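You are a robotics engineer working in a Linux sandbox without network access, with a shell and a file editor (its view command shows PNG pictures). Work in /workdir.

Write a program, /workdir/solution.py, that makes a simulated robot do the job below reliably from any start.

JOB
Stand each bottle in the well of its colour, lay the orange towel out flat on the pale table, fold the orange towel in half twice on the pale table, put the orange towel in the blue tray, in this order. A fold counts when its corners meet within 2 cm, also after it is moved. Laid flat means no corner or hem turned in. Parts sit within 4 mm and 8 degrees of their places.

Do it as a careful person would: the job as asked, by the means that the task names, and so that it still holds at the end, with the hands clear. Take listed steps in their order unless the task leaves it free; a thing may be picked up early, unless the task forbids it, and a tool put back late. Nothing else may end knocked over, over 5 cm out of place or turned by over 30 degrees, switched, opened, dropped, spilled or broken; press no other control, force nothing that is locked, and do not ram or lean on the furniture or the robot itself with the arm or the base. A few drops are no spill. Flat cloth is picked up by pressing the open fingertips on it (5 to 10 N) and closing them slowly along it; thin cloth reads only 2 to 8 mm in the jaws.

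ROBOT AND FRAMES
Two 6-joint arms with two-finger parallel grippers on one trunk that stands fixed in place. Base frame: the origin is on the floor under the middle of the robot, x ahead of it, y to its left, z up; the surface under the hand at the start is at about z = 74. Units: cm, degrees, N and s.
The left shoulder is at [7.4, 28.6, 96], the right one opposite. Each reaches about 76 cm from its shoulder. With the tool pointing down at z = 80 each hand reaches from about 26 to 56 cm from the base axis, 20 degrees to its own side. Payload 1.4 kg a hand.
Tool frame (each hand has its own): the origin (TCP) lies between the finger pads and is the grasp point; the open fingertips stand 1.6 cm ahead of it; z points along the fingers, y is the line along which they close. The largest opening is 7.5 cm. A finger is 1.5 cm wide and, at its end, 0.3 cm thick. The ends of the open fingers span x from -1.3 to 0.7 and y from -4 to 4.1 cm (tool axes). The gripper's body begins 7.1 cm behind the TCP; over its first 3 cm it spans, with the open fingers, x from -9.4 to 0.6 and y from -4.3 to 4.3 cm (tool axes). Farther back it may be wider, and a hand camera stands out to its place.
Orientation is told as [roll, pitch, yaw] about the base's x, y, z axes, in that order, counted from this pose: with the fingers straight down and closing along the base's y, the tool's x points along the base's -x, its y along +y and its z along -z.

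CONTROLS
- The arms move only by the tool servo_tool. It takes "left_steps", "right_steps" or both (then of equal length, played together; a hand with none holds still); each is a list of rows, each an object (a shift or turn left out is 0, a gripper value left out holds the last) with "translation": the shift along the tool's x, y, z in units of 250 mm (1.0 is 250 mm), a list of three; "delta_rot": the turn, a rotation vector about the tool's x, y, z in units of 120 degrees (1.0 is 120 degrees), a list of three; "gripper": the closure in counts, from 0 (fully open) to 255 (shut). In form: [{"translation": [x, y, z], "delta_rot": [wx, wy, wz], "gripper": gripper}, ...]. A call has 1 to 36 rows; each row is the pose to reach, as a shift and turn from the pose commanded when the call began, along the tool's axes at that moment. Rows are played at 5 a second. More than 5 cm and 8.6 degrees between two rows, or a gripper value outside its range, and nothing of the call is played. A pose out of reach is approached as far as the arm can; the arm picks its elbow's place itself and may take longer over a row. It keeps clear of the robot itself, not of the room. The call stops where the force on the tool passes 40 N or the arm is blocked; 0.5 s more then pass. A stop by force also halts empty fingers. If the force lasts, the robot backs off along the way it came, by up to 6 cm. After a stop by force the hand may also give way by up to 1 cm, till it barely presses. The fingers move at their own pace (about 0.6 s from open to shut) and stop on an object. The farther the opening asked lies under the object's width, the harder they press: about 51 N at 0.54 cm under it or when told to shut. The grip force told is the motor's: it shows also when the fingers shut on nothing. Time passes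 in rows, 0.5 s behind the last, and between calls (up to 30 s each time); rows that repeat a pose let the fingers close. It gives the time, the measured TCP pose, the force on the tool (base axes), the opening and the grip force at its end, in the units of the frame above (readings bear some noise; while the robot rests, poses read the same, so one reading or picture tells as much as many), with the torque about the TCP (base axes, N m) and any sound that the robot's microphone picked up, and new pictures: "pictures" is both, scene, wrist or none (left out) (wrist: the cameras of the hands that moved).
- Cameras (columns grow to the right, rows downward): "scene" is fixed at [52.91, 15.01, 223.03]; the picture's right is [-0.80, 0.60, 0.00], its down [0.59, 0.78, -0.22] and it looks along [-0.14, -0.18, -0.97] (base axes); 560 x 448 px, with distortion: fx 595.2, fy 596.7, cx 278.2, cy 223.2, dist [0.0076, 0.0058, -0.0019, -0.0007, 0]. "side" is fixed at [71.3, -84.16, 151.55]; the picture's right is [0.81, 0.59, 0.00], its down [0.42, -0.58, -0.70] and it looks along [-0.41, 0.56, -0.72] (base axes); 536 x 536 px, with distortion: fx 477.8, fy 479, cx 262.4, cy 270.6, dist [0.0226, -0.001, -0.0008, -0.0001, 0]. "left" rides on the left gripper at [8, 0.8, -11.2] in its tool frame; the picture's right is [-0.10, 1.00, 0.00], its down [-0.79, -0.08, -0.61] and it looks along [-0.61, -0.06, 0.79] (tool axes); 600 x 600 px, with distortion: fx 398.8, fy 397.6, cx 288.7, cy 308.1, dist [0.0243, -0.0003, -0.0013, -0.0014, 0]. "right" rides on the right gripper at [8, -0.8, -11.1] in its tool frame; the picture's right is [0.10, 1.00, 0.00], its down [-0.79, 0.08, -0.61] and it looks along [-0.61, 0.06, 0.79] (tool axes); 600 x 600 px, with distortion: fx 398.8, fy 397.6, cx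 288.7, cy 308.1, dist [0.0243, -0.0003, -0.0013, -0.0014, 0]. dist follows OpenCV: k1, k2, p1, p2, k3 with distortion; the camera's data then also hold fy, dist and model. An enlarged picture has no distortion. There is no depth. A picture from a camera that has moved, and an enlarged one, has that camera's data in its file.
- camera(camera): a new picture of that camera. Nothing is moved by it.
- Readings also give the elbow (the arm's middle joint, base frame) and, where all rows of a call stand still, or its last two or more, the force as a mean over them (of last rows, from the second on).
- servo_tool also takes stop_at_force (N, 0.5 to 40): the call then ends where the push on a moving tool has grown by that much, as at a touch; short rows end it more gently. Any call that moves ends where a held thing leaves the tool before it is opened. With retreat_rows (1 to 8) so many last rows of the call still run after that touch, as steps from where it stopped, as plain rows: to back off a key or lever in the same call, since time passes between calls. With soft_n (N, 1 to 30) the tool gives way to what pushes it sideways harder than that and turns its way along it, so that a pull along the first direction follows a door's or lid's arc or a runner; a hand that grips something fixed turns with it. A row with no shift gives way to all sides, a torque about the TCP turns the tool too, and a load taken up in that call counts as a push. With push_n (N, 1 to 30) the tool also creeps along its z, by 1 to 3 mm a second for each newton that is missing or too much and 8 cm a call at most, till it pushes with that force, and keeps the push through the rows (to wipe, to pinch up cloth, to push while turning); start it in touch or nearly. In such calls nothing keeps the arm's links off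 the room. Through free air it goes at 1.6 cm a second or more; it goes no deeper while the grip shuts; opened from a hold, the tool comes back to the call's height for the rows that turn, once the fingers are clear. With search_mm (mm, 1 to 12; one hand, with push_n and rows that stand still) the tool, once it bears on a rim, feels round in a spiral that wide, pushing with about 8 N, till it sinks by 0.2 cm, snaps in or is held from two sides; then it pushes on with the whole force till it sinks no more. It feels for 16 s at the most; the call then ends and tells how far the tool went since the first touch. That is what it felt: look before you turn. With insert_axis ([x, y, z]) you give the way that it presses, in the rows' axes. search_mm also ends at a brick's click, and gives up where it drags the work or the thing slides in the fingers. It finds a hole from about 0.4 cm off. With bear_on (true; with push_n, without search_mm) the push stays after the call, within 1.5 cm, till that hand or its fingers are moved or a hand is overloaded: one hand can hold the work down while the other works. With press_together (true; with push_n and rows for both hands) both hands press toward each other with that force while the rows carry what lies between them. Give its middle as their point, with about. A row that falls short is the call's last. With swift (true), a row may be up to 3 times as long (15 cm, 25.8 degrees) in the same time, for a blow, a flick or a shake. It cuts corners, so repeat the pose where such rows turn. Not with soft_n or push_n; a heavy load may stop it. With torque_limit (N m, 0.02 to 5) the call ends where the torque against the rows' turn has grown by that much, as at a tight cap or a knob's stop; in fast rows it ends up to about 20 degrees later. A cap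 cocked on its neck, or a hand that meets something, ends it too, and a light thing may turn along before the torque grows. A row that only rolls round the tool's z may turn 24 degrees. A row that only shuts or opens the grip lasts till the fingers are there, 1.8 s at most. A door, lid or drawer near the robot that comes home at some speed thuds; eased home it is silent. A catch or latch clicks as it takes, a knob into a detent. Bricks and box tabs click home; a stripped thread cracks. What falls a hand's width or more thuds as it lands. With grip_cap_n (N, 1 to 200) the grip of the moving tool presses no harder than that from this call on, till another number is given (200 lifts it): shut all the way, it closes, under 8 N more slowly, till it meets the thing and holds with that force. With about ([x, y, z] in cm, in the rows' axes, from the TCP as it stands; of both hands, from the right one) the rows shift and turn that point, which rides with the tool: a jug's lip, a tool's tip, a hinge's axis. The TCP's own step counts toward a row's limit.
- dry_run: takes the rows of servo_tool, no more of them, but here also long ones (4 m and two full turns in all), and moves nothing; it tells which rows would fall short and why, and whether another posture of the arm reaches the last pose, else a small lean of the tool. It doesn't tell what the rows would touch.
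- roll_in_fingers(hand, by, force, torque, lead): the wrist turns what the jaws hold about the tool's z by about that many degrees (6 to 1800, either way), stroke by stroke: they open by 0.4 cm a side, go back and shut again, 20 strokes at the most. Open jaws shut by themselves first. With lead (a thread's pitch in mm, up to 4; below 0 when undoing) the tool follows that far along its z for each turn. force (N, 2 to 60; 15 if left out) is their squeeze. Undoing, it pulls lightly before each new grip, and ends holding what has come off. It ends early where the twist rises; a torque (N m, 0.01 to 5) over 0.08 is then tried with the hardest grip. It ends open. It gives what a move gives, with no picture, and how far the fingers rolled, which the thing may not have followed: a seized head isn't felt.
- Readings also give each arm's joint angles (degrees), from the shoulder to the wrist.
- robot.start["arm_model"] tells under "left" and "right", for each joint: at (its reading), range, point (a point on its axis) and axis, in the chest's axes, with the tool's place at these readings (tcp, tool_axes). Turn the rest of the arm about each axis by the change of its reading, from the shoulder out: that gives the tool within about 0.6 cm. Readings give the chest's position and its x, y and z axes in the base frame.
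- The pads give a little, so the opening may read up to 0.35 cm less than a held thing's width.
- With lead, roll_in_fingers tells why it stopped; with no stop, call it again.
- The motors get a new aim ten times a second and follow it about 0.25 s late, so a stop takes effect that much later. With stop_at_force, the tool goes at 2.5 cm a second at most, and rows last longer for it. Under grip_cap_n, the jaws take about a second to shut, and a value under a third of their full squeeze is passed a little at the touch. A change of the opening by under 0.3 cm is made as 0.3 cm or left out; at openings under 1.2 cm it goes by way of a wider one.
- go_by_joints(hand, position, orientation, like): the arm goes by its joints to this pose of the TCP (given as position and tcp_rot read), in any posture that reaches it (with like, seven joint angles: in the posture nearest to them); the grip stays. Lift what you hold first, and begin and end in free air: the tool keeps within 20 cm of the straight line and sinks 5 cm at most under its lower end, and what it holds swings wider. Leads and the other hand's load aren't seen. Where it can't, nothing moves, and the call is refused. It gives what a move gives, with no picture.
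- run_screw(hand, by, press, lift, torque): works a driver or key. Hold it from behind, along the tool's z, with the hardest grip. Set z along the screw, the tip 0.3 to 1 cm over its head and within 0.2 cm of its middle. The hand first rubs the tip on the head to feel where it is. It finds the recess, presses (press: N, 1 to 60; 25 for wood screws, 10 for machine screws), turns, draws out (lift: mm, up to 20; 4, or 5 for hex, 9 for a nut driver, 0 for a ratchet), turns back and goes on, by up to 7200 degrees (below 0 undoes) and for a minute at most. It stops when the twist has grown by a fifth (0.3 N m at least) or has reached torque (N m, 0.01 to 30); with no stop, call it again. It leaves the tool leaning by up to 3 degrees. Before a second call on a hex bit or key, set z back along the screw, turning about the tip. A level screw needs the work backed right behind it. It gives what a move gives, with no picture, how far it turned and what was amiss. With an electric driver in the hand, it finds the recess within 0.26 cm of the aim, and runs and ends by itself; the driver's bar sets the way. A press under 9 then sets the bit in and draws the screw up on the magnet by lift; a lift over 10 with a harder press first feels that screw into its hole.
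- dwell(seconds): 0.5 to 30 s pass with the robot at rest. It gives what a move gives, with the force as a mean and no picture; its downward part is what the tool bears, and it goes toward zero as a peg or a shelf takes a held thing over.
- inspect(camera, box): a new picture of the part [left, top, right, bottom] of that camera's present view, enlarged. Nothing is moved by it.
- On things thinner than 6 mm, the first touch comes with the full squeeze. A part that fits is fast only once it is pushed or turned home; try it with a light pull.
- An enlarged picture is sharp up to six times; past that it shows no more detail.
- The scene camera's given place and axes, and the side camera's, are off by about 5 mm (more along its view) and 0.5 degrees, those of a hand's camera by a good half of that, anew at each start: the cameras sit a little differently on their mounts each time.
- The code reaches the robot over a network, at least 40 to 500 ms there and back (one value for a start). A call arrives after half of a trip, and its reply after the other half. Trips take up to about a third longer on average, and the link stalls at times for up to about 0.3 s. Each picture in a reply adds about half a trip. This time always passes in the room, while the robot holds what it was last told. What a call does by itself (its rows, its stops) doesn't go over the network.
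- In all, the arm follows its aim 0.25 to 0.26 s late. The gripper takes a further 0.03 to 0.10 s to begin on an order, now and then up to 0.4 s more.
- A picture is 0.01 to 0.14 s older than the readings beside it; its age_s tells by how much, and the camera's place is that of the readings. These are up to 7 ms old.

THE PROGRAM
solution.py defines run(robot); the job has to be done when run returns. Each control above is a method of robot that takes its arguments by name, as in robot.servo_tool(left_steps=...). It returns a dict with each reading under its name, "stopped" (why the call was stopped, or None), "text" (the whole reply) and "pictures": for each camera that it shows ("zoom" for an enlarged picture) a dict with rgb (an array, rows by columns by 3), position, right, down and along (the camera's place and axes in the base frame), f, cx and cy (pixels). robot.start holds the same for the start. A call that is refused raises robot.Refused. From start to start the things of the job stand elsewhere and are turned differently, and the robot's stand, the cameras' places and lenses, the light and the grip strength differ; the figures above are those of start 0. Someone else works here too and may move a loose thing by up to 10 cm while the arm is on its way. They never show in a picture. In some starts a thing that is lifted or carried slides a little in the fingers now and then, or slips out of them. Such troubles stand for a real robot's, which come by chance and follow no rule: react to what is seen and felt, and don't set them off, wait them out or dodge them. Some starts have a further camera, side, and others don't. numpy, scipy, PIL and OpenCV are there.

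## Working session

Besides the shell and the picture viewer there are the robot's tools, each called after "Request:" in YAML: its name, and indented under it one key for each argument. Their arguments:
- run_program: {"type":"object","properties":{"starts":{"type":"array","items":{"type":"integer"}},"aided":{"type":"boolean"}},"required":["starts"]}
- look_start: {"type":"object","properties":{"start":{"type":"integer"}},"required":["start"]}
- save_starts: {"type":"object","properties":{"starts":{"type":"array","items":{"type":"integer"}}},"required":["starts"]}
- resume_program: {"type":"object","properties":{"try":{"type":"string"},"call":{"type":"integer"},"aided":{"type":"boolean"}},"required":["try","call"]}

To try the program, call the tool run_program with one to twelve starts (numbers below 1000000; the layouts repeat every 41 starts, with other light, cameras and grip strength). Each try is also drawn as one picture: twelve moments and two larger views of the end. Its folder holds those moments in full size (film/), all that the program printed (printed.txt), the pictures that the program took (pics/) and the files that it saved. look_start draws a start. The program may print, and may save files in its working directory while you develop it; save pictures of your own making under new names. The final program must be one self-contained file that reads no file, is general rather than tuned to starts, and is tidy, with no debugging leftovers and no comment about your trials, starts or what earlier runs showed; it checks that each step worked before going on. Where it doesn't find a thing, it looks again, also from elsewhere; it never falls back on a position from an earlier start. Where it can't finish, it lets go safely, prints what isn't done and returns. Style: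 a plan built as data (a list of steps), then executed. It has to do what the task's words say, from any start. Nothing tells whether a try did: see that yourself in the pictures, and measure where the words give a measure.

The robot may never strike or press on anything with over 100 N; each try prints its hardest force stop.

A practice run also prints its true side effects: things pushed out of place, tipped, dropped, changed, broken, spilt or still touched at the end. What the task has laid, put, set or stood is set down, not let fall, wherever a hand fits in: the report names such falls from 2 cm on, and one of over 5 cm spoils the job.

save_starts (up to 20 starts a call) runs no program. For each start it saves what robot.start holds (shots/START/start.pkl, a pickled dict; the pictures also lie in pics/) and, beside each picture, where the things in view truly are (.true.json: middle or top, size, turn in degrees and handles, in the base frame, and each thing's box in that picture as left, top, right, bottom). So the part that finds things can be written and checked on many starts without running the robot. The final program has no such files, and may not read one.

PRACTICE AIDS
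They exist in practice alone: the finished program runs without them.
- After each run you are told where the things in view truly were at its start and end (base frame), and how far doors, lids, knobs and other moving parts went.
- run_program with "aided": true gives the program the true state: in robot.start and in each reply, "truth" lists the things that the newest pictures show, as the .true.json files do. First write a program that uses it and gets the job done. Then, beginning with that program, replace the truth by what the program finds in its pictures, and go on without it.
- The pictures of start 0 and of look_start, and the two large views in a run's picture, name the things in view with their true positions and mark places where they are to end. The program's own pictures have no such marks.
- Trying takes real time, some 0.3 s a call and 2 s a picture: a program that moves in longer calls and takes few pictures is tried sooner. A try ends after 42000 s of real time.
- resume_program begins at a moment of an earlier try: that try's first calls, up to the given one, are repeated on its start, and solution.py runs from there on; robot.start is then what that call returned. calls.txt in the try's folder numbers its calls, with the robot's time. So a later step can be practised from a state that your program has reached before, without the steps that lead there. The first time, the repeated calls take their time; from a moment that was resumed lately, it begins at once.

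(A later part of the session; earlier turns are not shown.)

```bash
cd /workdir && for d in runs/071_start*; do echo $d; grep "LAY " $d/log.txt | sed 's/^\[[^]]*\] //' | cut -c1-120; done | head -150
```

```text
runs/071_start1
LAY ^base    aL 0.4 aR 1.5 bL 0.7 bR 0.2 z [2.3 2.2 2.5 1.9] bottom [ 63.   -0.5  63.6 -29.2]
LAY base     aL 0.5 aR 1.4 bL 0.5 bR 0.7 z [1.1 0.5 0.7 0.8] bottom [ 57.9  -0.3  56.9 -29.6]
LAY oblL     aL 0.4 aR 2.0 bL 0.9 bR 0.8 z [1.  0.4 0.5 0.8] bottom [ 58.5   3.2  57.6 -25.9]
LAY oblR     aL 0.7 aR 1.2 bL 0.3 bR 0.6 z [1.  0.4 0.8 0.6] bottom [ 58.2  -3.   58.6 -32.5]
LAY latL     aL 0.8 aR 2.1 bL 0.7 bR 0.6 z [0.9 0.3 0.3 0.8] bottom [ 58.    2.5  56.4 -26.7]
LAY ^yawP    aL 1.1 aR 2.8 bL 0.5 bR 0.5 z [2.4 2.4 4.  3.4] bottom [ 62.9  -0.9  62.1 -30.2]
LAY yawP     aL 0.8 aR 1.1 bL 0.4 bR 0.6 z [0.9 0.3 0.6 0.7] bottom [ 58.5  -0.2  57.5 -29.6]
LAY ^yawM    aL 0.6 aR 2.1 bL 0.9 bR 1.0 z [3.4 2.5 3.6 3.1] bottom [ 61.9  -0.2  62.9 -29.4]
LAY yawM     aL 0.0 aR 1.4 bL 0.7 bR 1.0 z [1.  0.5 0.5 0.7] bottom [ 57.4  -0.4  56.1 -29.8]
LAY roll     aL 1.6 aR 0.9 bL -0.3 bR 0.0 z [0.8 0.4 1.  0.5] bottom [ 55.2   1.3  58.1 -28.2]
LAY lean     aL 0.2 aR 1.3 bL 0.7 bR 1.0 z [1.  0.5 0.8 0.8] bottom [ 58.4   0.1  57.6 -29.4]
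LAY ^lean2   aL 1.3 aR 1.0 bL 0.0 bR 0.0 z [2.4 2.3 2.7 1.9] bottom [ 62.3   0.3  62.5 -29.1]
LAY lean2    aL 1.3 aR 0.8 bL -0.2 bR 0.0 z [0.8 0.3 1.  0.5] bottom [ 57.8   0.4  58.3 -29. ]
LAY twist    aL 0.1 aR 1.3 bL 0.4 bR 0.6 z [1.1 0.5 0.7 0.7] bottom [ 59.3  -0.3  57.  -29.8]
LAY ^slack   aL 2.2 aR 1.7 bL 0.8 bR 0.5 z [2.7 2.1 3.5 2.8] bottom [ 62.9  -0.5  64.  -29. ]
LAY slack    aL 0.9 aR 1.8 bL 0.7 bR 0.8 z [0.8 0.3 0.5 0.8] bottom [ 58.   -0.4  56.4 -29.8]
LAY ^base2   aL 0.7 aR 1.8 bL 0.6 bR 0.5 z [2.5 1.9 3.1 2.5] bottom [ 62.5  -0.2  62.9 -29.4]
LAY base2    aL 0.2 aR 1.3 bL 0.5 bR 0.7 z [1.1 0.5 0.6 0.7] bottom [ 58.2  -0.2  57.  -29.7]
LAY again lean
LAY lean     aL -0.2 aR 1.5 bL 0.9 bR 1.0 z [1.  0.5 0.8 0.8] bottom [ 58.5   0.1  57.7 -29.3]
LAY END      aL -0.3 aR 1.1 bL 0.9 bR 1.0 z [1.1 0.6 1.  0.9] bottom [ 53.5   0.5  52.9 -29.1]
runs/071_start10
LAY ^base    aL 1.8 aR 1.0 bL 0.5 bR 0.2 z [2.3 2.1 2.7 2.2] bottom [ 62.    4.1  63.  -24.9]
LAY base     aL 0.6 aR 0.9 bL 0.1 bR 0.5 z [0.9 0.3 0.9 0.9] bottom [ 59.1   4.   58.  -25.4]
LAY oblL     aL 6.0 aR 1.8 bL 4.7 bR 0.6 z [0.3 0.6 0.4 0.9] bottom [ 54.7   2.7  56.9 -22.3]
LAY oblR     aL 0.9 aR 1.0 bL 0.1 bR 0.3 z [0.8 0.3 1.1 0.9] bottom [ 58.2   0.9  57.9 -28.6]
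LAY latL     aL 2.2 aR 1.5 bL 2.4 bR 0.5 z [0.3 0.2 0.5 0.8] bottom [ 57.5   4.7  57.6 -22.5]
LAY ^yawP    aL 2.2 aR 0.4 bL 1.3 bR 0.5 z [3.1 3.4 3.7 3.2] bottom [ 61.2   2.9  63.2 -25.4]
LAY yawP     aL 0.9 aR 0.7 bL 0.4 bR 0.6 z [0.7 0.3 0.9 0.8] bottom [ 57.6   3.5  56.5 -25.8]
LAY ^yawM    aL 1.3 aR 1.1 bL 0.8 bR 0.3 z [3.6 3.3 3.2 2.6] bottom [ 60.3   4.1  63.1 -24.4]
LAY yawM     aL 0.6 aR 1.4 bL 0.3 bR 0.6 z [0.8 0.3 0.7 0.8] bottom [ 57.9   4.4  56.9 -25. ]
LAY roll     aL 1.2 aR 0.1 bL -0.2 bR 0.2 z [0.6 0.3 1.4 0.7] bottom [ 55.1   5.4  58.7 -24. ]
LAY lean     aL 0.6 aR 0.8 bL 0.4 bR 0.7 z [0.8 0.3 0.9 0.8] bottom [ 58.7   4.4  58.2 -25. ]
LAY ^lean2   aL 2.0 aR 0.7 bL 0.5 bR -0.1 z [2.4 2.5 3.  2.4] bottom [ 61.    3.9  62.8 -24.8]
LAY lean2    aL 0.6 aR 0.4 bL 0.0 bR 0.2 z [0.8 0.3 1.2 0.8] bottom [ 58.5   4.4  58.3 -24.9]
LAY twist    aL 0.6 aR 0.7 bL -0.1 bR 0.4 z [0.8 0.3 1.  0.8] bottom [ 59.7   3.8  57.3 -25.7]
LAY ^slack   aL 3.3 aR 1.0 bL 0.8 bR -0.1 z [2.8 2.5 3.4 2.6] bottom [ 60.9   3.6  62.7 -24.6]
LAY slack    aL 1.7 aR 1.1 bL 0.3 bR 0.5 z [0.3 0.3 0.8 0.7] bottom [ 58.8   3.9  57.7 -25.5]
LAY ^base2   aL 2.4 aR 0.4 bL 0.8 bR 0.2 z [2.6 2.4 2.9 2.4] bottom [ 61.7   3.8  63.8 -24.9]
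LAY base2    aL 0.6 aR 0.7 bL 0.2 bR 0.5 z [0.8 0.3 1.  0.8] bottom [ 59.    4.1  58.4 -25.3]
LAY again lean
LAY lean     aL 0.9 aR 0.8 bL 0.3 bR 0.6 z [0.7 0.3 0.9 0.8] bottom [ 58.7   4.3  58.  -25.1]
LAY END      aL 0.6 aR 0.7 bL 0.3 bR 0.5 z [0.8 0.3 0.9 0.8] bottom [ 54.    4.1  52.7 -25.4]
runs/071_start11
LAY ^base    aL 1.2 aR 0.6 bL 0.7 bR 0.7 z [2.9 2.7 2.6 2. ] bottom [ 63.7  -1.2  64.1 -30.5]
LAY base     aL 0.5 aR 1.0 bL 0.5 bR 0.7 z [1.  0.3 0.6 0.9] bottom [ 59.1  -1.6  57.3 -30.9]
LAY oblL     aL 2.1 aR 1.3 bL 2.4 bR 0.7 z [1.2 0.2 0.3 0.9] bottom [ 58.1   0.2  58.  -27.5]
LAY oblR     aL 0.4 aR 1.1 bL 0.4 bR 0.6 z [1.  0.3 0.4 0.9] bottom [ 58.8  -4.1  58.8 -33.7]
LAY latL     aL 2.0 aR 1.4 bL 2.6 bR 0.7 z [0.4 0.2 0.3 0.9] bottom [ 57.6  -0.6  57.  -27.9]
LAY ^yawP    aL 3.0 aR 0.5 bL 1.6 bR 0.7 z [2.9 3.6 3.4 3.1] bottom [ 62.   -2.8  62.1 -31. ]
LAY yawP     aL 0.8 aR 1.0 bL 0.5 bR 0.6 z [0.8 0.3 0.4 0.9] bottom [ 59.   -1.4  57.5 -30.8]
LAY ^yawM    aL 2.2 aR 1.0 bL 1.6 bR 0.7 z [3.8 3.1 4.  3.3] bottom [ 62.3  -2.   63.4 -30.5]
LAY yawM     aL 0.3 aR 1.1 bL 0.8 bR 1.0 z [0.8 0.3 0.3 0.8] bottom [ 58.2  -1.4  56.9 -30.8]
LAY roll     aL 1.1 aR 0.9 bL 0.0 bR 0.5 z [0.8 0.3 0.8 0.7] bottom [ 55.9   0.2  58.4 -29.4]
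LAY lean     aL 0.4 aR 1.0 bL 0.7 bR 0.8 z [0.8 0.3 0.5 0.9] bottom [ 59.7  -1.1  58.5 -30.5]
LAY ^lean2   aL 2.6 aR 0.5 bL 0.8 bR 0.2 z [2.6 2.7 2.9 2.3] bottom [ 61.4  -1.4  62.9 -30.1]
LAY lean2    aL 1.0 aR 1.0 bL 0.1 bR 0.4 z [0.8 0.3 0.7 0.7] bottom [ 58.9  -0.9  58.3 -30.4]
LAY twist    aL 0.4 aR 0.5 bL 0.3 bR 0.4 z [0.8 0.3 0.7 0.4] bottom [ 60.5  -1.7  57.7 -31.1]
LAY ^slack   aL 4.4 aR 0.6 bL 1.0 bR 0.5 z [3.1 2.6 3.4 2.7] bottom [ 62.8  -2.1  64.1 -30.5]
LAY slack    aL 0.5 aR 0.8 bL 0.8 bR 0.8 z [0.8 0.3 0.5 0.4] bottom [ 59.   -1.6  57.5 -31. ]
LAY ^base2   aL 3.1 aR 0.6 bL 1.3 bR 0.5 z [3.1 2.9 2.9 2.3] bottom [ 62.6  -1.7  63.3 -30.3]
LAY base2    aL 0.5 aR 0.8 bL 0.5 bR 0.6 z [0.8 0.3 0.5 0.4] bottom [ 59.1  -1.4  57.6 -30.8]
LAY again yawM
LAY ^yawM    aL 2.3 aR 1.0 bL 1.2 bR 0.5 z [3.7 3.  3.5 2.6] bottom [ 62.2  -1.5  63.2 -30.3]
LAY yawM     aL 0.4 aR 0.9 bL 0.5 bR 0.7 z [0.8 0.3 0.3 0.4] bottom [ 58.5  -1.3  57.  -30.9]
LAY END      aL 0.2 aR 0.8 bL 0.5 bR 0.7 z [0.9 0.3 0.4 0.5] bottom [ 54.5  -1.1  53.2 -30.7]
runs/071_start12
runs/071_start13
LAY ^base    aL 1.5 aR 1.8 bL 0.5 bR -0.5 z [2.2 1.9 2.8 2.1] bottom [ 62.7   1.4  64.  -26.8]
LAY base     aL 0.8 aR 1.3 bL 0.3 bR 0.5 z [0.8 0.3 0.7 0.3] bottom [ 58.9   2.   58.3 -27.2]
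LAY oblL     aL 5.6 aR 1.6 bL 5.1 bR 0.6 z [0.3 0.9 0.7 0.3] bottom [ 54.8   0.6  58.4 -24. ]
LAY oblR     aL 1.1 aR 1.1 bL 0.1 bR 0.4 z [0.8 0.3 0.5 0.3] bottom [ 58.3  -0.9  59.3 -30.3]
LAY latL     aL 5.8 aR 1.9 bL 4.5 bR 0.7 z [0.3 0.8 0.4 0.3] bottom [ 54.4   0.8  58.5 -24.4]
LAY ^yawP    aL 3.1 aR 0.4 bL 1.5 bR 0.4 z [2.8 2.9 3.7 3.3] bottom [ 61.    0.   64.2 -28. ]
LAY yawP     aL 2.2 aR 0.8 bL 1.9 bR 0.7 z [0.3 0.3 0.5 0.3] bottom [ 56.2  -0.2  57.2 -27.7]
LAY ^yawM    aL 1.7 aR 2.0 bL 0.9 bR -0.6 z [2.6 2.8 3.6 2.6] bottom [ 61.    0.5  64.1 -26.8]
LAY yawM     aL 2.2 aR 1.5 bL 1.6 bR 0.7 z [0.3 0.3 0.5 0.3] bottom [ 56.5   1.2  58.5 -26.9]
LAY roll     aL 1.1 aR 0.4 bL -0.2 bR 0.2 z [0.6 0.3 0.7 0.3] bottom [ 55.9   3.4  60.  -25.9]
LAY lean     aL 0.3 aR 0.8 bL 0.6 bR 0.7 z [0.8 0.3 0.7 0.3] bottom [ 59.1   2.1  59.  -27.2]
LAY ^lean2   aL 3.6 aR 1.2 bL 1.0 bR -0.3 z [2.3 2.5 2.8 2. ] bottom [ 59.4   0.9  64.6 -26.8]
LAY lean2    aL 0.9 aR 1.0 bL 0.2 bR 0.3 z [0.7 0.3 0.6 0.3] bottom [ 58.9   2.1  59.5 -27.2]
LAY twist    aL 0.4 aR 1.1 bL 0.2 bR 0.5 z [0.8 0.3 0.7 0.3] bottom [ 59.6   1.6  57.7 -27.9]
LAY ^slack   aL 5.4 aR 2.0 bL 1.3 bR -0.6 z [2.7 2.3 3.4 2.5] bottom [ 60.    0.7  65.1 -26.3]
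LAY slack    aL 1.0 aR 1.5 bL 0.9 bR 0.9 z [0.6 0.3 0.5 0.3] bottom [ 58.2   2.   58.2 -27.3]
LAY ^base2   aL 2.9 aR 1.0 bL 0.9 bR -0.3 z [2.5 2.4 2.9 2.2] bottom [ 60.6   1.2  65.2 -26.6]
LAY base2    aL 0.5 aR 0.9 bL 0.5 bR 0.6 z [0.8 0.3 0.6 0.3] bottom [ 58.7   2.2  59.  -27.1]
LAY again lean
LAY lean     aL 0.3 aR 0.9 bL 0.8 bR 0.8 z [0.8 0.3 0.7 0.3] bottom [ 59.1   2.2  59.3 -27. ]
LAY END      aL 0.2 aR 0.6 bL 0.7 bR 0.7 z [0.8 0.3 0.8 0.3] bottom [ 53.6   2.7  54.2 -26.6]
runs/071_start2
runs/071_start3
runs/071_start4
LAY ^base    aL 1.3 aR 0.6 bL 1.6 bR 1.3 z [4.1 2.1 1.9 1.6] bottom [ 63.7   1.7  64.5 -27.1]
LAY base     aL -1.2 aR 1.3 bL 1.4 bR 1.4 z [0.7 1.  0.4 0.8] bottom [ 58.2   2.   59.4 -27. ]
LAY oblL     aL -1.2 aR 2.0 bL 2.1 bR 1.6 z [0.7 0.9 0.3 0.7] bottom [ 59.2   4.7  58.3 -24.2]
LAY oblR     aL -1.2 aR 1.0 bL 1.2 bR 1.4 z [0.8 1.1 0.7 0.8] bottom [ 57.9  -1.6  58.9 -30.8]
LAY latL     aL -1.2 aR 2.6 bL 2.5 bR 1.9 z [0.5 1.2 0.3 0.7] bottom [ 58.2   4.   58.2 -24.6]
LAY ^yawP    aL 2.8 aR 0.4 bL 1.5 bR 1.1 z [4.  2.5 3.6 3.4] bottom [ 63.5   0.8  64.3 -28.1]
LAY yawP     aL 0.4 aR 1.3 bL 1.2 bR 1.1 z [0.7 0.3 0.3 0.7] bottom [ 58.7   1.1  58.  -28.2]
LAY ^yawM    aL 2.2 aR 0.7 bL 1.5 bR 1.4 z [5.  2.7 2.5 2.2] bottom [ 62.6   2.1  64.  -27. ]
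LAY yawM     aL -1.0 aR 1.1 bL 1.1 bR 1.4 z [0.7 0.8 0.6 0.7] bottom [ 57.5   2.3  58.3 -27.1]
LAY roll     aL 0.0 aR 0.5 bL 0.5 bR 0.9 z [1.  0.4 0.7 0.7] bottom [ 55.8   3.2  60.4 -26. ]
LAY lean     aL -1.3 aR 1.5 bL 1.3 bR 1.6 z [0.7 0.8 0.3 0.7] bottom [ 58.5   1.9  58.5 -27.5]
LAY ^lean2   aL 2.6 aR 0.4 bL 0.8 bR 0.6 z [3.8 2.5 2.2 1.8] bottom [ 62.6   1.9  64.3 -27.2]
LAY lean2    aL -0.2 aR 1.0 bL 0.4 bR 0.7 z [1.  0.4 0.5 0.5] bottom [ 59.    2.2  59.5 -27.3]
LAY twist    aL -1.4 aR 1.1 bL 1.4 bR 1.5 z [0.7 0.8 0.7 0.7] bottom [ 59.3   1.5  58.4 -28. ]
LAY ^slack   aL 2.4 aR 0.7 bL 1.9 bR 1.3 z [4.5 1.9 2.7 2.5] bottom [ 63.4   1.3  64.9 -27.3]
LAY slack    aL -1.3 aR 1.7 bL 1.7 bR 1.9 z [0.7 0.6 0.3 0.7] bottom [ 58.9   1.8  59.1 -27.6]
LAY ^base2   aL 1.0 aR 0.4 bL 1.7 bR 1.4 z [4.4 1.9 2.4 2.2] bottom [ 63.4   1.6  64.7 -27.5]
LAY base2    aL -1.4 aR 1.2 bL 1.3 bR 1.7 z [0.6 0.8 0.6 0.7] bottom [ 58.6   2.2  59.3 -27.3]
LAY again yawP
LAY ^yawP    aL 2.5 aR 0.3 bL 1.3 bR 0.9 z [3.9 2.5 3.7 3.4] bottom [ 63.1   1.1  64.4 -28.1]
LAY yawP     aL 0.6 aR 1.3 bL 0.9 bR 1.0 z [0.8 0.3 0.3 0.7] bottom [ 58.3   1.5  57.7 -28. ]
LAY END      aL 0.2 aR 1.3 bL 1.0 bR 1.0 z [1.  0.4 0.3 0.7] bottom [ 53.6   2.   53.5 -27.6]
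runs/071_start5
LAY ^base    aL 1.2 aR 2.7 bL 1.1 bR 1.0 z [2.8 2.  2.2 1.5] bottom [ 63.2  -0.2  61.4 -29.4]
LAY base     aL 0.9 aR 0.7 bL 0.5 bR 0.8 z [0.9 0.3 0.5 0.3] bottom [ 57.9   0.1  58.4 -29.4]
LAY oblL     aL 0.2 aR 1.2 bL 1.0 bR 1.0 z [0.9 0.3 0.3 0.3] bottom [ 59.2   3.   57.8 -26.3]
LAY oblR     aL 0.9 aR 0.7 bL 0.3 bR 0.7 z [0.9 0.4 0.5 0.3] bottom [ 57.8  -3.2  58.8 -32.8]
LAY latL     aL 1.2 aR 2.0 bL 0.8 bR 1.0 z [0.7 0.4 0.3 0.3] bottom [ 58.7   2.6  57.3 -26.9]
LAY ^yawP    aL 1.6 aR 1.4 bL 0.8 bR 0.6 z [2.9 2.8 2.4 1.9] bottom [ 62.2  -0.1  61.4 -29.3]
LAY yawP     aL 1.1 aR 0.7 bL 0.4 bR 0.8 z [0.8 0.4 0.5 0.3] bottom [ 56.9   0.4  57.5 -29.2]
LAY ^yawM    aL 1.7 aR 2.9 bL 0.4 bR 0.4 z [3.3 2.3 3.2 2. ] bottom [ 61.4   0.2  61.3 -29.1]
LAY yawM     aL -0.4 aR 0.7 bL 0.3 bR 0.7 z [1.  0.5 0.5 0.3] bottom [ 57.2   0.3  58.4 -29.2]
LAY roll     aL 1.6 aR 1.0 bL 0.0 bR 0.6 z [0.8 0.4 0.4 0.3] bottom [ 55.1   1.4  59.6 -28. ]
LAY lean     aL 0.3 aR 0.8 bL 0.7 bR 1.2 z [0.9 0.3 0.6 0.3] bottom [ 58.5   0.1  58.7 -29.6]
LAY ^lean2   aL 0.7 aR 2.5 bL 0.5 bR 0.6 z [2.5 2.3 2.5 1.7] bottom [ 61.1   0.   61.3 -29.2]
LAY lean2    aL 0.8 aR 0.8 bL 0.0 bR 0.5 z [0.9 0.4 0.5 0.3] bottom [ 58.3   0.3  58.6 -29.4]
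LAY twist    aL 0.3 aR 0.3 bL 0.4 bR 0.7 z [1.  0.4 0.8 0.3] bottom [ 58.2   0.   58.3 -29.7]
LAY ^slack   aL 1.7 aR 2.3 bL 0.8 bR 0.7 z [2.6 2.  2.8 1.9] bottom [ 62.5  -0.4  61.4 -29.4]
LAY slack    aL 0.7 aR 3.5 bL 0.3 bR 0.8 z [0.9 0.4 0.3 0.3] bottom [ 57.4   0.4  56.  -28.6]
LAY ^base2   aL 1.5 aR 3.3 bL 0.6 bR 0.7 z [2.5 1.9 2.4 1.9] bottom [ 62.5   0.1  60.2 -29.3]
LAY base2    aL 0.4 aR 3.8 bL 0.3 bR 0.8 z [1.  0.4 0.3 0.3] bottom [ 57.6   0.6  55.8 -28.5]
LAY again lean
LAY lean     aL 1.1 aR 1.2 bL 0.6 bR 1.0 z [0.8 0.4 0.3 0.3] bottom [ 58.3   0.1  58.3 -29.6]
LAY END      aL 0.7 aR 1.2 bL 0.6 bR 1.0 z [1.3 0.6 0.3 0.3] bottom [ 52.8   0.2  53.3 -29.6]
runs/071_start6
LAY ^base    aL 1.8 aR 1.9 bL 0.7 bR 0.6 z [2.2 2.  3.1 2.1] bottom [ 65.5   4.9  64.  -24.3]
LAY base     aL 0.7 aR 0.7 bL 0.5 bR 0.8 z [0.8 0.3 0.5 0.3] bottom [ 61.6   5.5  59.5 -23.9]
LAY oblL     aL 7.4 aR 0.8 bL 6.9 bR 0.9 z [0.3 0.7 0.5 0.3] bottom [ 55.2   3.2  59.4 -20.5]
LAY oblR     aL 0.7 aR 0.6 bL 0.5 bR 0.5 z [0.8 0.3 0.5 0.3] bottom [ 61.2   2.4  60.1 -27.1]
LAY latL     aL 0.7 aR 1.5 bL 1.0 bR 0.9 z [0.8 0.3 0.3 0.3] bottom [ 61.7   8.6  59.6 -20.7]
LAY ^yawP    aL 1.8 aR 2.6 bL 0.6 bR 0.8 z [2.9 2.7 4.  3.2] bottom [ 65.3   4.6  62.3 -24.7]
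LAY yawP     aL 0.8 aR 0.7 bL 0.6 bR 1.0 z [0.8 0.3 0.6 0.3] bottom [ 61.1   4.8  57.6 -24.6]
LAY ^yawM    aL 1.7 aR 2.2 bL 0.9 bR 0.8 z [2.7 2.1 3.2 2.3] bottom [ 64.4   5.1  64.4 -24.1]
LAY yawM     aL 0.2 aR 0.8 bL 0.9 bR 1.2 z [0.8 0.3 0.5 0.3] bottom [ 61.1   6.1  59.3 -23.4]
LAY roll     aL 1.3 aR 0.6 bL 0.4 bR 0.4 z [0.7 0.3 0.5 0.3] bottom [ 58.    7.5  61.1 -22. ]
LAY lean     aL 0.2 aR 0.6 bL 0.8 bR 1.0 z [0.8 0.3 0.7 0.3] bottom [ 62.1   5.4  59.3 -24.1]
LAY ^lean2   aL 2.4 aR 1.2 bL 0.3 bR 0.4 z [2.8 2.7 2.7 1.8] bottom [ 63.8   5.6  63.4 -23.8]
```

```bash
cd /workdir && cat > dev/f11.py <<'E'
import sys,re,glob,numpy as np,collections
np.set_printoptions(precision=2,suppress=True,linewidth=200,floatmode='fixed',sign=' ')
D=collections.defaultdict(list)
for d in sorted(glob.glob(f'/workdir/runs/{sys.argv[1]}*')):
    g={}
    for l in open(d+'/log.txt'):
        m=re.search(r'LAY (\w+) +aL (\S+) aR (\S+) bL (\S+) bR (\S+)',l)
        if m: g.setdefault(m[1],np.array(m.groups()[1:],float))
    if 'base2' in g:
        print(d[-11:],'base',g['base'],'base2',g['base2'],'end',g.get('END'))
        for k,v in g.items(): D[k].append(v-(g['base']+g['base2'])/2)
for k,v in D.items(): print('%-6s'%k,np.median(v,0),'mad',np.median(abs(v-np.median(v,0)),0)*1.5,' bR:',np.array(v)[:,3].round(1))
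E
python3 dev/f11.py 071; python3 dev/f9.py 071
```

```text
/071_start1 base [ 0.50  1.40  0.50  0.70] base2 [ 0.20  1.30  0.50  0.70] end [-0.30  1.10  0.90  1.00]
071_start10 base [ 0.60  0.90  0.10  0.50] base2 [ 0.60  0.70  0.20  0.50] end [ 0.60  0.70  0.30  0.50]
071_start11 base [ 0.50  1.00  0.50  0.70] base2 [ 0.50  0.80  0.50  0.60] end [ 0.20  0.80  0.50  0.70]
071_start13 base [ 0.80  1.30  0.30  0.50] base2 [ 0.50  0.90  0.50  0.60] end [ 0.20  0.60  0.70  0.70]
/071_start4 base [-1.20  1.30  1.40  1.40] base2 [-1.40  1.20  1.30  1.70] end [ 0.20  1.30  1.00  1.00]
/071_start5 base [ 0.90  0.70  0.50  0.80] base2 [ 0.40  3.80  0.30  0.80] end [ 0.70  1.20  0.60  1.00]
/071_start6 base [ 0.70  0.70  0.50  0.80] base2 [ 0.50  0.80  0.60  1.00] end [-0.00  0.80  1.00  1.20]
/071_start7 base [ 0.60  0.20 -0.70 -0.30] base2 [ 0.50  0.40 -0.40 -0.20] end [ 0.20  1.30  0.30  0.00]
base   [ 0.10  0.05 -0.03 -0.02] mad [ 0.08  0.11  0.07  0.04]  bR: [ 0.00  0.00  0.10 -0.10 -0.10  0.00 -0.10 -0.00]
oblL   [ 0.85  0.55  1.32  0.08] mad [ 1.88  0.26  1.24  0.04]  bR: [ 0.10  0.10  0.10  0.00  0.10  0.20  0.00  0.20]
oblR   [ 0.28 -0.08 -0.12 -0.15] mad [ 0.26  0.34  0.08  0.08]  bR: [-0.10 -0.20 -0.00 -0.20 -0.10 -0.10 -0.40 -4.20]
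latL   [ 0.50  0.75  1.05  0.10] mad [ 0.94  0.23  1.12  0.15]  bR: [-0.10  0.00  0.10  0.10  0.40  0.20  0.00  0.40]
yawP   [ 0.45 -0.08  0.00 -0.02] mad [ 0.30  0.23  0.19  0.19]  bR: [-0.10  0.10 -0.00  0.10 -0.40  0.00  0.10 -0.60]
yawM   [-0.10  0.13  0.23  0.15] mad [ 0.52  0.41  0.15  0.23]  bR: [ 0.30  0.10  0.40  0.10 -0.10 -0.10  0.30  0.20]
roll   [ 0.83 -0.58 -0.47 -0.43] mad [ 0.45  0.45  0.19  0.34]  bR: [-0.70 -0.30 -0.10 -0.40 -0.60 -0.20 -0.50 -1.00]
lean   [-0.12 -0.03  0.22  0.18] mad [ 0.26  0.30  0.04  0.15]  bR: [ 0.30  0.20  0.20  0.10  0.10  0.40  0.10  0.40]
lean2  [ 0.33 -0.33 -0.40 -0.30] mad [ 0.26  0.49  0.34  0.08]  bR: [-0.70 -0.30 -0.20 -0.30 -0.80 -0.30 -0.50 -0.20]
twist  [-0.15 -0.08 -0.08 -0.10] mad [ 0.15  0.15  0.19  0.04]  bR: [-0.10 -0.10 -0.20 -0.10 -0.00 -0.10 -0.10 -1.20]
slack  [ 0.30  0.42  0.17  0.05] mad [ 0.41  0.26  0.22  0.26]  bR: [ 0.10  0.00  0.20  0.40  0.40  0.00 -0.20 -0.60]
base2  [-0.10 -0.05  0.02  0.02] mad [ 0.07  0.11  0.08  0.04]  bR: [ 0.00  0.00 -0.00  0.00  0.20  0.00  0.10  0.00]
END    [-0.33 -0.10  0.25  0.17] mad [ 0.45  0.23  0.26  0.19]  bR: [ 0.30  0.00  0.10  0.10 -0.50  0.20  0.30  0.20]
071_start1
    half  a12 -0.3 b12 0.8 | a34 1.0 b34(unfolded) -0.9
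    [309 593s] [-0.4  0.8  0.5] [-0.4  1.3  1.5] [-0.7 -0.5  1.7]  12 0.9 34 1.8 23 0.5 14 0.9 |1.4 1.3 sides [ 22.0  15.4  22.3  13.9]  STEP fold the towel in
    [327 627s] [-0.2  1.0  0.6] [ 0.0  1.3  1.6] [-0.2 -1.9  1.8]  12 1.0 34 3.2 23 0.4 14 1.9 |1.3 2.9 sides [ 13.7  20.6  15.9  22.3]  STEP put the towel in 
071_start10
    half  a12 0.6 b12 0.4 | a34 0.5 b34(unfolded) -0.5
    [307 579s] [ 0.6  0.3  0.5] [-0.3  2.8  0.7] [-0.8  0.3  1.9]  12 0.7 34 2.5 23 2.6 14 0.8 |2.8 1.4 sides [ 21.7  16.6  21.6  14.0]  STEP fold the towel in
071_start11
    half  a12 0.1 b12 0.6 | a34 0.7 b34(unfolded) -0.7
    [260 472s] [ 0.1  0.5  0.5] [ 0.6  0.8  1.5] [-0.6 -0.9  2.1]  12 0.5 34 2.1 23 0.6 14 1.1 |1.0 1.6 sides [ 22.8  15.1  23.6  12.4]  STEP fold the towel in
    [277 515s] [ 0.3  0.5  0.5] [ 1.0  0.7  1.6] [ 1.1 -2.1  1.9]  12 0.6 34 2.8 23 0.7 14 2.4 |1.2 2.8 sides [ 13.8  20.6  15.8  23.1]  STEP put the towel in 
071_start12
071_start13
071_start2
071_start3
071_start4
    half  a12 0.3 b12 0.9 | a34 -1.3 b34(unfolded) 0.9
    [328 567s] [ 0.4  1.0  0.6] [-0.7 -0.3  2.0] [ 0.2  1.7  1.9]  12 1.0 34 2.2 23 1.6 14 1.7 |0.8 0.7 sides [ 21.5  15.9  22.4  14.1]  STEP fold the towel in
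    [344 599s] [-0.0  1.0  0.6] [-0.3 -0.7  1.9] [-0.2  1.6  1.8]  12 1.0 34 2.3 23 1.7 14 1.6 |0.7 0.6 sides [ 13.8  21.1  15.2  22.3]  STEP put the towel in 
071_start5
    half  a12 0.4 b12 0.7 | a34 -1.0 b34(unfolded) 1.3
    eased a12 0.4 b12 0.7 | a34 -1.0 b34(unfolded) 1.3   moved [ 0.0  0.0  0.0] [ 0.0  0.0  0.0] [ 0.0  0.0  0.0] [ 0.0  0.0  0.0]
    half  a12 0.4 b12 0.7 | a34 -1.0 b34(unfolded) 1.3
    eased a12 0.4 b12 0.7 | a34 -1.0 b34(unfolded) 1.3   moved [ 0.0  0.0  0.0] [ 0.0  0.0  0.0] [ 0.0  0.0  0.0] [ 0.0  0.0  0.0]
    half  a12 0.4 b12 0.7 | a34 -1.0 b34(unfolded) 1.3
    eased a12 0.4 b12 0.7 | a34 -1.0 b34(unfolded) 1.3   moved [ 0.0  0.0  0.0] [ 0.0  0.0  0.0] [ 0.0  0.0  0.0] [ 0.0  0.0  0.0]
    half  a12 0.4 b12 0.7 | a34 -1.0 b34(unfolded) 1.3
    eased a12 0.4 b12 0.7 | a34 -1.0 b34(unfolded) 1.3   moved [ 0.0  0.0  0.0] [ 0.0  0.0  0.0] [ 0.0  0.0  0.0] [ 0.0  0.0  0.0]
    half  a12 0.4 b12 0.7 | a34 -1.0 b34(unfolded) 1.3
    eased a12 0.4 b12 0.7 | a34 -1.0 b34(unfolded) 1.3   moved [ 0.0  0.0  0.0] [ 0.0  0.0  0.0] [ 0.0  0.0  0.0] [ 0.0  0.0  0.0]
    half  a12 0.4 b12 0.7 | a34 -1.0 b34(unfolded) 1.3
    eased a12 0.4 b12 0.7 | a34 -1.0 b34(unfolded) 1.3   moved [ 0.0  0.0  0.0] [ 0.0  0.0  0.0] [ 0.0  0.0  0.0] [ 0.0  0.0  0.0]
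    half  a12 0.4 b12 0.7 | a34 -1.0 b34(unfolded) 1.3
    eased a12 0.4 b12 0.7 | a34 -1.0 b34(unfolded) 1.3   moved [ 0.0  0.0  0.0] [ 0.0  0.0  0.0] [ 0.0  0.0  0.0] [ 0.0  0.0  0.0]
    half  a12 0.4 b12 0.7 | a34 -1.0 b34(unfolded) 1.3
    eased a12 0.4 b12 0.7 | a34 -1.0 b34(unfolded) 1.3   moved [ 0.0  0.0  0.0] [ 0.0  0.0  0.0] [ 0.0  0.0  0.0] [ 0.0  0.0  0.0]
    eased a12 0.4 b12 0.7 | a34 -1.0 b34(unfolded) 1.3   moved [ 0.0  0.0  0.0] [ 0.0  0.0  0.0] [ 0.0  0.0  0.0] [ 0.0  0.0  0.0]
071_start6
    half  a12 0.0 b12 0.9 | a34 0.6 b34(unfolded) -1.0
    [370 637s] [-0.0  0.9  0.5] [-0.0  1.2  1.7] [-0.7 -0.5  2.1]  12 0.9 34 1.8 23 0.3 14 0.9 |1.2 1.6 sides [ 22.4  15.3  22.8  14.2]  STEP fold the towel in
    [386 667s] [ 0.1  1.0  0.5] [ 0.2  1.3  1.7] [-1.4 -1.2  1.9]  12 1.0 34 3.0 23 0.3 14 1.8 |1.3 2.7 sides [ 13.8  21.0  15.1  22.6]  STEP put the towel in 
    [395 684s] [ 0.1  1.0  0.5] [ 0.2  1.3  1.7] [-1.4 -1.2  1.9]  12 1.0 34 3.0 23 0.3 14 1.8 |1.3 2.7 sides [ 13.9  21.2  15.3  22.8]  STEP put the tray back
071_start7
    half  a12 0.2 b12 0.2 | a34 1.4 b34(unfolded) -0.4
    [365 727s] [ 0.3  0.2  0.5] [ 0.5 -0.0  2.0] [-0.9 -1.8  3.1]  12 0.4 34 2.2 23 0.3 14 2.0 |0.5 2.3 sides [ 22.2  13.9  22.2  12.3]  STEP fold the towel in
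    [382 764s] [ 0.2  0.5  0.5] [ 0.6  0.5  1.6] [-0.3 -3.1  3.0]  12 0.6 34 3.7 23 0.4 14 3.1 |0.8 3.6 sides [ 13.3  20.8  15.5  21.5]  STEP put the towel in 
071_start9
```

```bash
cd /workdir && python3 dev/f9.py 068 v | cut -c1-170 | head -130
```

```text
068_start1  {'ease': 1, 'stretch': 0.3, 'bite': 2.0, 'high': 12, 'aside': -0.5}
    half  a12 1.4 b12 -2.4 | a34 1.0 b34(unfolded) -2.1
          [152 289s] [ 54.6 -20.8   0.9] raw [-0.4 -3.6  0.1] [-25.7  -6.4  -0.1] [-28.0  -5.5  -0.2]  STEP fold the towel in
          [154 291s] [ 56.0 -20.3   0.8] raw [-0.6 -4.0  0.2] [-27.2  -6.9   0.0] [-29.4  -6.0  -0.1] 
    eased a12 2.7 b12 -2.3 | a34 0.9 b34(unfolded) -2.2   moved [ 0.8  1.4  0.3] [ 0.9  0.1 -0.1] [ 1.1 -0.4 -0.1] [ 1.0 -0.5  0.0]
          [170 318s] [ 57.4 -23.4   0.7] raw [-2.3 -2.5  0.3] [-25.9  -3.5   4.2] [-26.2  -2.6   2.4] 
          [173 320s] [ 57.4 -23.4   0.7] raw [-2.3 -2.5  0.3] [-19.6  -3.0   9.6] [-20.4  -2.1   7.9] 
          [178 325s] [ 57.9 -23.3   0.7] raw [-2.3 -2.5  0.4] [-5.0 -2.6  4.5] [-5.5 -1.8  2.6] 
    [184 337s] [ 2.5 -2.2  0.0] [ 2.7 -0.7  0.4] [ 1.6 -1.2  1.9]  12 3.3 34 1.2 23 1.5 14 1.9 |2.8 1.4 sides [ 22.4  14.6  22.4  13.3] 
          [191 350s] [ 58.0 -23.4   0.7] raw [-2.2 -2.7  0.1] [-0.7 -2.8  0.5] [-1.2 -1.8  2.1]  STEP put the towel in 
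          [197 360s] [ 48.6 -29.4   0.3] raw [ 1.6 -3.0  0.5] [ 2.5 -1.3  0.2] [ 1.5 -0.9  1.4] 
          [199 362s] [ 49.1 -33.7   0.3] raw [ 1.6 -1.7  1.1] [ 2.6 -0.5  0.6] [ 1.5 -0.6  2.2] 
          [201 364s] [ 51.3 -43.3   0.7] raw [ 0.8 -3.1  0.5] [ 2.3 -1.1  0.2] [ 1.6 -2.0  1.6] 
          [203 368s] [ 50.8 -43.0   0.7] raw [ 1.6 -2.6  0.5] [ 2.6 -0.3  0.6] [ 2.2 -1.7  2.0] 
    [208 384s] [ 1.5 -2.7  0.5] [ 2.6 -0.4  0.6] [ 2.1 -1.8  1.9]  12 3.1 34 1.5 23 2.5 14 2.8 |2.6 1.1 sides [ 14.7  20.6  15.8  21.8] 
068_start10  {'ease': 1, 'stretch': 0.9, 'bite': 2.0, 'high': 12, 'aside': -3.5}
068_start11  {'ease': 2, 'stretch': 0.9, 'bite': 2.0, 'high': 15, 'aside': -0.5}
    half  a12 0.2 b12 0.6 | a34 0.3 b34(unfolded) -0.6
          [145 258s] [ 55.6 -27.6   0.3] raw [ 0.3 -0.3  1.0] [-24.4  -0.9   0.5] [-28.0   0.4   0.6]  STEP fold the towel in
    eased a12 0.3 b12 0.4 | a34 1.3 b34(unfolded) -3.5   moved [-0.6 -0.4  0.0] [-0.8 -0.5  0.0] [ 3.8 -1.6 -0.4] [ 0.9 -0.6  0.2]
          [161 284s] [ 55.7 -27.4   0.3] raw [ 0.4 -0.3  1.0] [-24.7  -0.2   2.1] [-24.4   1.6   4.3] 
    [167 292s] [ 0.3  0.4  1.0] [  1.0 -24.0   0.7] [ -1.5 -28.7   0.7]  12 0.5 34 5.3 23 24.4 14 28.7 |24.0 29.1 sides [ 19.6  29.1  23.0  29.1]  TROUBLE a layer of the
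068_start12  {'ease': 3, 'stretch': 1.4, 'bite': 2.0, 'high': 15, 'aside': -0.5}
068_start13  {'ease': 1, 'stretch': 0.9, 'bite': 2.0, 'high': 12, 'aside': -0.5}
    half  a12 0.2 b12 0.4 | a34 1.2 b34(unfolded) -0.4
    eased a12 0.0 b12 0.3 | a34 1.2 b34(unfolded) -0.6   moved [ 0.7 -0.7  0.0] [ 0.6 -0.5  0.1] [ 1.4 -0.8  0.0] [ 1.2 -0.8  0.0]
    half  a12 0.0 b12 0.3 | a34 1.2 b34(unfolded) -0.6
    eased a12 0.3 b12 0.2 | a34 1.2 b34(unfolded) -0.6   moved [ 0.3 -0.5  0.0] [ 0.2 -0.8 -0.1] [ 0.6 -0.4  0.0] [ 0.6 -0.4  0.0]
    half  a12 0.3 b12 0.2 | a34 1.2 b34(unfolded) -0.6
    eased a12 0.9 b12 -0.3 | a34 1.2 b34(unfolded) -0.6   moved [ 0.6 -0.1  0.0] [ 0.1 -0.7  0.0] [ 0.1 -0.1  0.0] [ 0.1 -0.1  0.0]
    half  a12 0.9 b12 -0.3 | a34 1.2 b34(unfolded) -0.6
    eased a12 1.0 b12 -0.9 | a34 1.1 b34(unfolded) -0.6   moved [ 0.7 -0.7  0.0] [ 0.1 -0.8  0.1] [ 0.7 -0.4  0.0] [ 0.7 -0.5  0.0]
068_start2  {'ease': 1, 'stretch': 1.4, 'bite': 2.0, 'high': 15, 'aside': -0.5}
    half  a12 0.3 b12 0.0 | a34 -0.7 b34(unfolded) -0.2
    eased a12 0.7 b12 -0.4 | a34 -0.7 b34(unfolded) 0.0   moved [ 0.8 -0.4  0.0] [ 0.4 -0.8 -0.2] [ 1.2 -0.8  0.0] [ 1.4 -0.8  0.0]
    half  a12 0.7 b12 -0.4 | a34 -0.7 b34(unfolded) 0.0
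          [166 272s] [ 54.9 -25.0   0.8] raw [-1.3 -0.5  0.2] [-25.7  -0.7   0.3] [-25.9  -1.3  -0.1]  STEP fold the towel in
          [168 273s] [ 55.9 -24.7   0.8] raw [-1.5 -0.6  0.1] [-26.7  -1.0   0.3] [-26.9  -1.6  -0.1] 
    eased a12 1.7 b12 -0.6 | a34 -0.6 b34(unfolded) -0.2   moved [ 0.5  1.1  0.1] [ 0.3  0.1  0.1] [ 0.4 -0.3  0.0] [ 0.2 -0.2  0.0]
          [184 296s] [ 57.9 -25.9   0.7] raw [-0.5 -1.6  0.3] [-24.4   0.7   3.9] [-24.2   0.1   3.5] 
          [187 298s] [ 57.9 -25.9   0.7] raw [-0.4 -1.6  0.3] [-19.3   0.0   8.6] [-19.0  -0.6   8.2] 
          [192 302s] [ 58.9 -26.0   0.6] raw [-0.4 -1.6  0.4] [-5.6 -0.9  3.8] [-5.4 -1.4  3.4] 
    [198 312s] [ 1.6 -0.3  0.5] [ 1.3  0.9  2.1] [ 1.7 -1.3  2.0]  12 1.6 34 2.2 23 1.2 14 2.1 |1.5 1.0 sides [ 23.0  15.2  22.4  14.3] 
          [205 322s] [ 59.1 -26.3   0.4] raw [-0.3 -1.6  0.5] [ 0.7 -1.2  2.3] [-1.4 -1.6  1.9]  STEP put the towel in 
          [209 330s] [ 52.0 -35.4   0.3] raw [ 1.0 -0.6  0.4] [ 1.9  0.8  0.7] [-0.2 -0.2  2.1] 
          [211 332s] [ 51.5 -38.6   0.3] raw [ 1.1  0.2  0.3] [ 1.3  1.4  0.2] [ 0.4  0.5  3.1] 
          [213 334s] [ 49.2 -49.9   0.7] raw [ 0.8  0.6  0.3] [ 1.6  1.6  1.0] [-0.7  0.3  1.9] 
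          [215 337s] [ 49.5 -50.1   0.8] raw [ 0.7  0.6  0.6] [ 1.0  1.4  2.0] [-1.2  0.4  1.8] 
    [219 340s] [ 0.7  0.8  0.6] [ 0.8  1.7  1.7] [-1.1  0.3  1.7]  12 1.1 34 2.4 23 0.9 14 1.1 |1.9 1.9 sides [ 13.2  14.7  13.2  15.2] 
068_start3  {'ease': 2, 'stretch': 1.4, 'bite': 2.0, 'high': 12, 'aside': -0.5}
    half  a12 0.5 b12 0.6 | a34 -0.7 b34(unfolded) 0.7
          [141 266s] [ 53.4 -30.1   0.4] raw [ 0.4 -0.5  0.6] [-24.4  -0.6   0.4] [-23.7  -1.1   0.4]  STEP fold the towel in
    eased a12 0.5 b12 0.4 | a34 -0.5 b34(unfolded) 0.7   moved [-0.2 -0.4  0.0] [-0.4 -0.4  0.0] [ 3.2 -3.0  0.0] [ 3.2 -2.8  0.0]
          [157 292s] [ 54.2 -29.9   0.4] raw [ 0.4 -0.4  0.6] [-25.9   1.1   2.5] [-25.3  -0.4   3.2] 
    eased a12 0.4 b12 0.4 | a34 -0.7 b34(unfolded) 0.4   moved [ 0.0 -0.3  0.0] [-0.2 -0.2  0.0] [ 2.0 -2.3 -0.3] [ 1.7 -2.3  0.1]
068_start4  {'ease': 3, 'stretch': 0.9, 'bite': 2.0, 'high': 12, 'aside': -0.5}
    half  a12 -1.2 b12 -0.1 | a34 0.6 b34(unfolded) -0.6
          [187 344s] [ 56.2 -24.2   0.3] raw [-1.6  0.6  1.6] [-25.4  -1.6   0.4] [-27.7  -0.6   0.3]  STEP fold the towel in
    eased a12 -0.6 b12 -1.7 | a34 1.2 b34(unfolded) -2.7   moved [ 0.0 -0.2  0.0] [-1.6 -0.8  0.0] [ 3.3 -1.7 -0.1] [ 1.2 -1.1  0.4]
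          [205 370s] [ 56.8 -23.9   0.3] raw [-1.6  0.7  1.6] [-25.4  -1.6   4.4] [-25.6  -0.2   2.7] 
          [208 372s] [ 56.8 -23.9   0.3] raw [-1.6  0.7  1.6] [-19.1  -1.7   9.9] [-19.8  -0.3   8.2] 
          [213 376s] [ 56.9 -23.9   0.3] raw [-1.7  0.6  1.7] [-4.4 -2.3  4.5] [-5.2 -1.0  2.9] 
    [219 387s] [-0.4 -1.4  1.2] [ 2.2 -2.5  0.2] [ 1.3 -1.8  1.9]  12 1.5 34 1.2 23 2.9 14 2.2 |3.4 1.7 sides [ 22.3  14.2  22.3  13.5] 
          [226 398s] [ 56.8 -24.2   0.3] raw [-1.4  0.6  1.2] [-2.7 -2.2  0.3] [-2.0 -1.3  1.8]  STEP put the towel in 
          [230 407s] [ 54.6 -37.0   0.3] raw [-0.8 -0.4  0.6] [ 0.5 -3.4  0.2] [ 0.1 -2.5  1.2] 
          [232 409s] [ 53.7 -42.0   0.3] raw [-0.6 -0.2  1.4] [ 1.2 -2.6  1.6] [ 0.7 -1.9  2.7] 
          [234 411s] [ 51.6 -51.0   0.7] raw [-0.5  0.2  0.7] [ 0.8 -2.4  0.4] [ 0.3 -2.2  1.4] 
          [236 414s] [ 52.2 -49.8   0.7] raw [-0.7 -0.1  1.3] [ 1.2 -1.8  0.4] [ 0.5 -2.4  1.3] 
    [241 429s] [-0.5 -0.3  1.3] [ 1.8 -1.3  0.4] [ 1.4 -2.1  1.2]  12 0.6 34 0.9 23 2.5 14 2.5 |2.2 2.6 sides [ 13.9  20.9  13.3  24.0] 
068_start5  {'ease': 3, 'stretch': 1.4, 'bite': 2.0, 'high': 12, 'aside': -3.5}
    half  a12 -0.4 b12 -0.5 | a34 0.7 b34(unfolded) -0.5
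          [195 405s] [ 56.8 -27.3   0.3] raw [-0.5  0.4  1.8] [-23.8  -4.6   1.5] [-24.4  -4.0   0.0]  STEP fold the towel in
    eased a12 -0.3 b12 -0.5 | a34 0.5 b34(unfolded) -0.6   moved [ 0.6  0.1  0.0] [ 0.6  0.0 -0.1] [ 4.1 -1.8 -0.2] [ 4.0 -2.0  0.0]
          [213 436s] [ 58.2 -26.4   0.3] raw [-0.5  0.4  1.8] [-24.9  -4.9   4.4] [-27.3  -4.5   0.0] 
    eased a12 -0.4 b12 -0.5 | a34 0.7 b34(unfolded) -0.1   moved [ 0.7  0.2  0.0] [ 0.7  0.2 -0.1] [ 2.4 -1.5 -0.4] [ 2.8 -1.5  0.0]
068_start6  {'ease': 2, 'stretch': 0.3, 'bite': 2.0, 'high': 12, 'aside': -3.5}
    half  a12 0.6 b12 -0.1 | a34 0.3 b34(unfolded) -0.1
          [154 266s] [ 56.1 -20.1   0.3] raw [ 0.0 -0.5  0.8] [-24.5   0.0   0.5] [-24.7   0.2   0.0]  STEP fold the towel in
    eased a12 0.6 b12 0.0 | a34 0.3 b34(unfolded) -0.3   moved [-0.6 -0.5  0.0] [-0.5 -0.5  0.0] [ 3.3 -2.1  0.0] [ 3.1 -2.1  0.0]
          [170 289s] [ 56.7 -19.9   0.3] raw [ 0.0 -0.5  0.8] [-24.5  -0.1   4.1] [-26.2   1.2   1.4] 
    eased a12 0.5 b12 0.0 | a34 1.0 b34(unfolded) 0.0   moved [-0.6 -0.5  0.0] [-0.5 -0.4  0.0] [ 2.4 -2.0  0.8] [ 2.5 -1.3  0.0]
068_start7  {'ease': 3, 'stretch': 0.3, 'bite': 2.0, 'high': 15, 'aside': -0.5}
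    half  a12 -0.5 b12 1.2 | a34 0.9 b34(unfolded) -1.5
          [140 276s] [ 54.2 -23.4   0.6] raw [-0.1 -0.5  0.6] [-24.2  -2.6   0.1] [-27.9  -1.6  -0.3]  STEP fold the towel in
    eased a12 0.5 b12 0.0 | a34 1.3 b34(unfolded) -3.7   moved [ 0.0 -0.7 -0.1] [-1.2 -1.7  0.2] [ 3.0 -1.1 -0.1] [ 0.8 -0.7  0.0]
          [158 305s] [ 54.6 -23.2   0.5] raw [ 0.2 -0.5  0.6] [-24.5  -2.1   3.9] [-24.6  -0.2   2.4] 
          [161 308s] [ 54.6 -23.2   0.5] raw [ 0.2 -0.5  0.6] [-19.5  -1.2   9.4] [-19.4   0.7   7.6] 
          [166 313s] [ 54.9 -23.1   0.6] raw [ 0.2 -0.5  0.6] [-4.6 -1.4  4.0] [-5.4  0.4  2.5] 
    [172 325s] [ 0.4  0.2  0.6] [ 1.7 -2.0  1.0] [-0.2 -1.6  2.5]  12 0.4 34 1.9 23 2.5 14 1.6 |2.6 1.9 sides [ 21.6  14.5  22.1  13.4] 
          [178 336s] [ 55.0 -23.2   0.5] raw [ 0.2 -0.4  0.6] [-2.1 -1.9  1.0] [-1.7  0.0  2.4]  STEP put the towel in 
          [182 346s] [ 46.6 -31.8   0.3] raw [ 0.6  0.3  0.4] [ 1.5 -1.7  1.1] [ 0.8  0.8  2.8] 
          [184 348s] [ 46.0 -34.2   0.4] raw [ 0.3  0.7 -0.1] [ 2.2  0.2  2.6] [ 2.0 -0.2  4.4] 
          [186 350s] [ 47.4 -45.9   0.7] raw [ 0.3  2.1  0.0] [ 1.1 -0.7  0.9] [ 1.1  0.3  2.6] 
          [188 354s] [ 48.8 -45.2   0.7] raw [ 0.0  2.1  0.2] [ 1.1 -1.1  1.3] [ 0.5 -1.4  2.2] 
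    [193 360s] [-0.1  2.1  0.1] [ 1.1 -1.1  1.2] [ 0.7 -1.4  2.2]  12 2.1 34 0.6 23 3.4 14 1.5 |1.6 3.6 sides [ 11.0  15.3  16.5  19.4] 
068_start9  {'ease': 2, 'stretch': 0.3, 'bite': 2.0, 'high': 12, 'aside': -3.5}
    half  a12 0.5 b12 -0.6 | a34 1.3 b34(unfolded) 0.0
          [172 349s] [ 55.8 -29.8   0.3] raw [-0.6 -0.5  2.1] [-25.0  -2.6   0.9] [-25.3  -1.3   0.0]  STEP fold the towel in
    eased a12 0.5 b12 -0.7 | a34 1.2 b34(unfolded) -0.3   moved [-0.4 -0.6  0.0] [-0.5 -0.6  0.0] [ 3.4 -2.3  0.1] [ 3.1 -2.4  0.0]
          [189 379s] [ 56.2 -29.5   0.3] raw [-0.7 -0.5  2.1] [-24.6  -1.8   3.7] [-24.9   0.0   1.4] 
    eased a12 0.5 b12 -0.7 | a34 0.6 b34(unfolded) 0.1   moved [-0.3 -0.4  0.0] [-0.4 -0.4  0.0] [ 2.2 -1.6  0.4] [ 2.3 -2.3  0.0]
```

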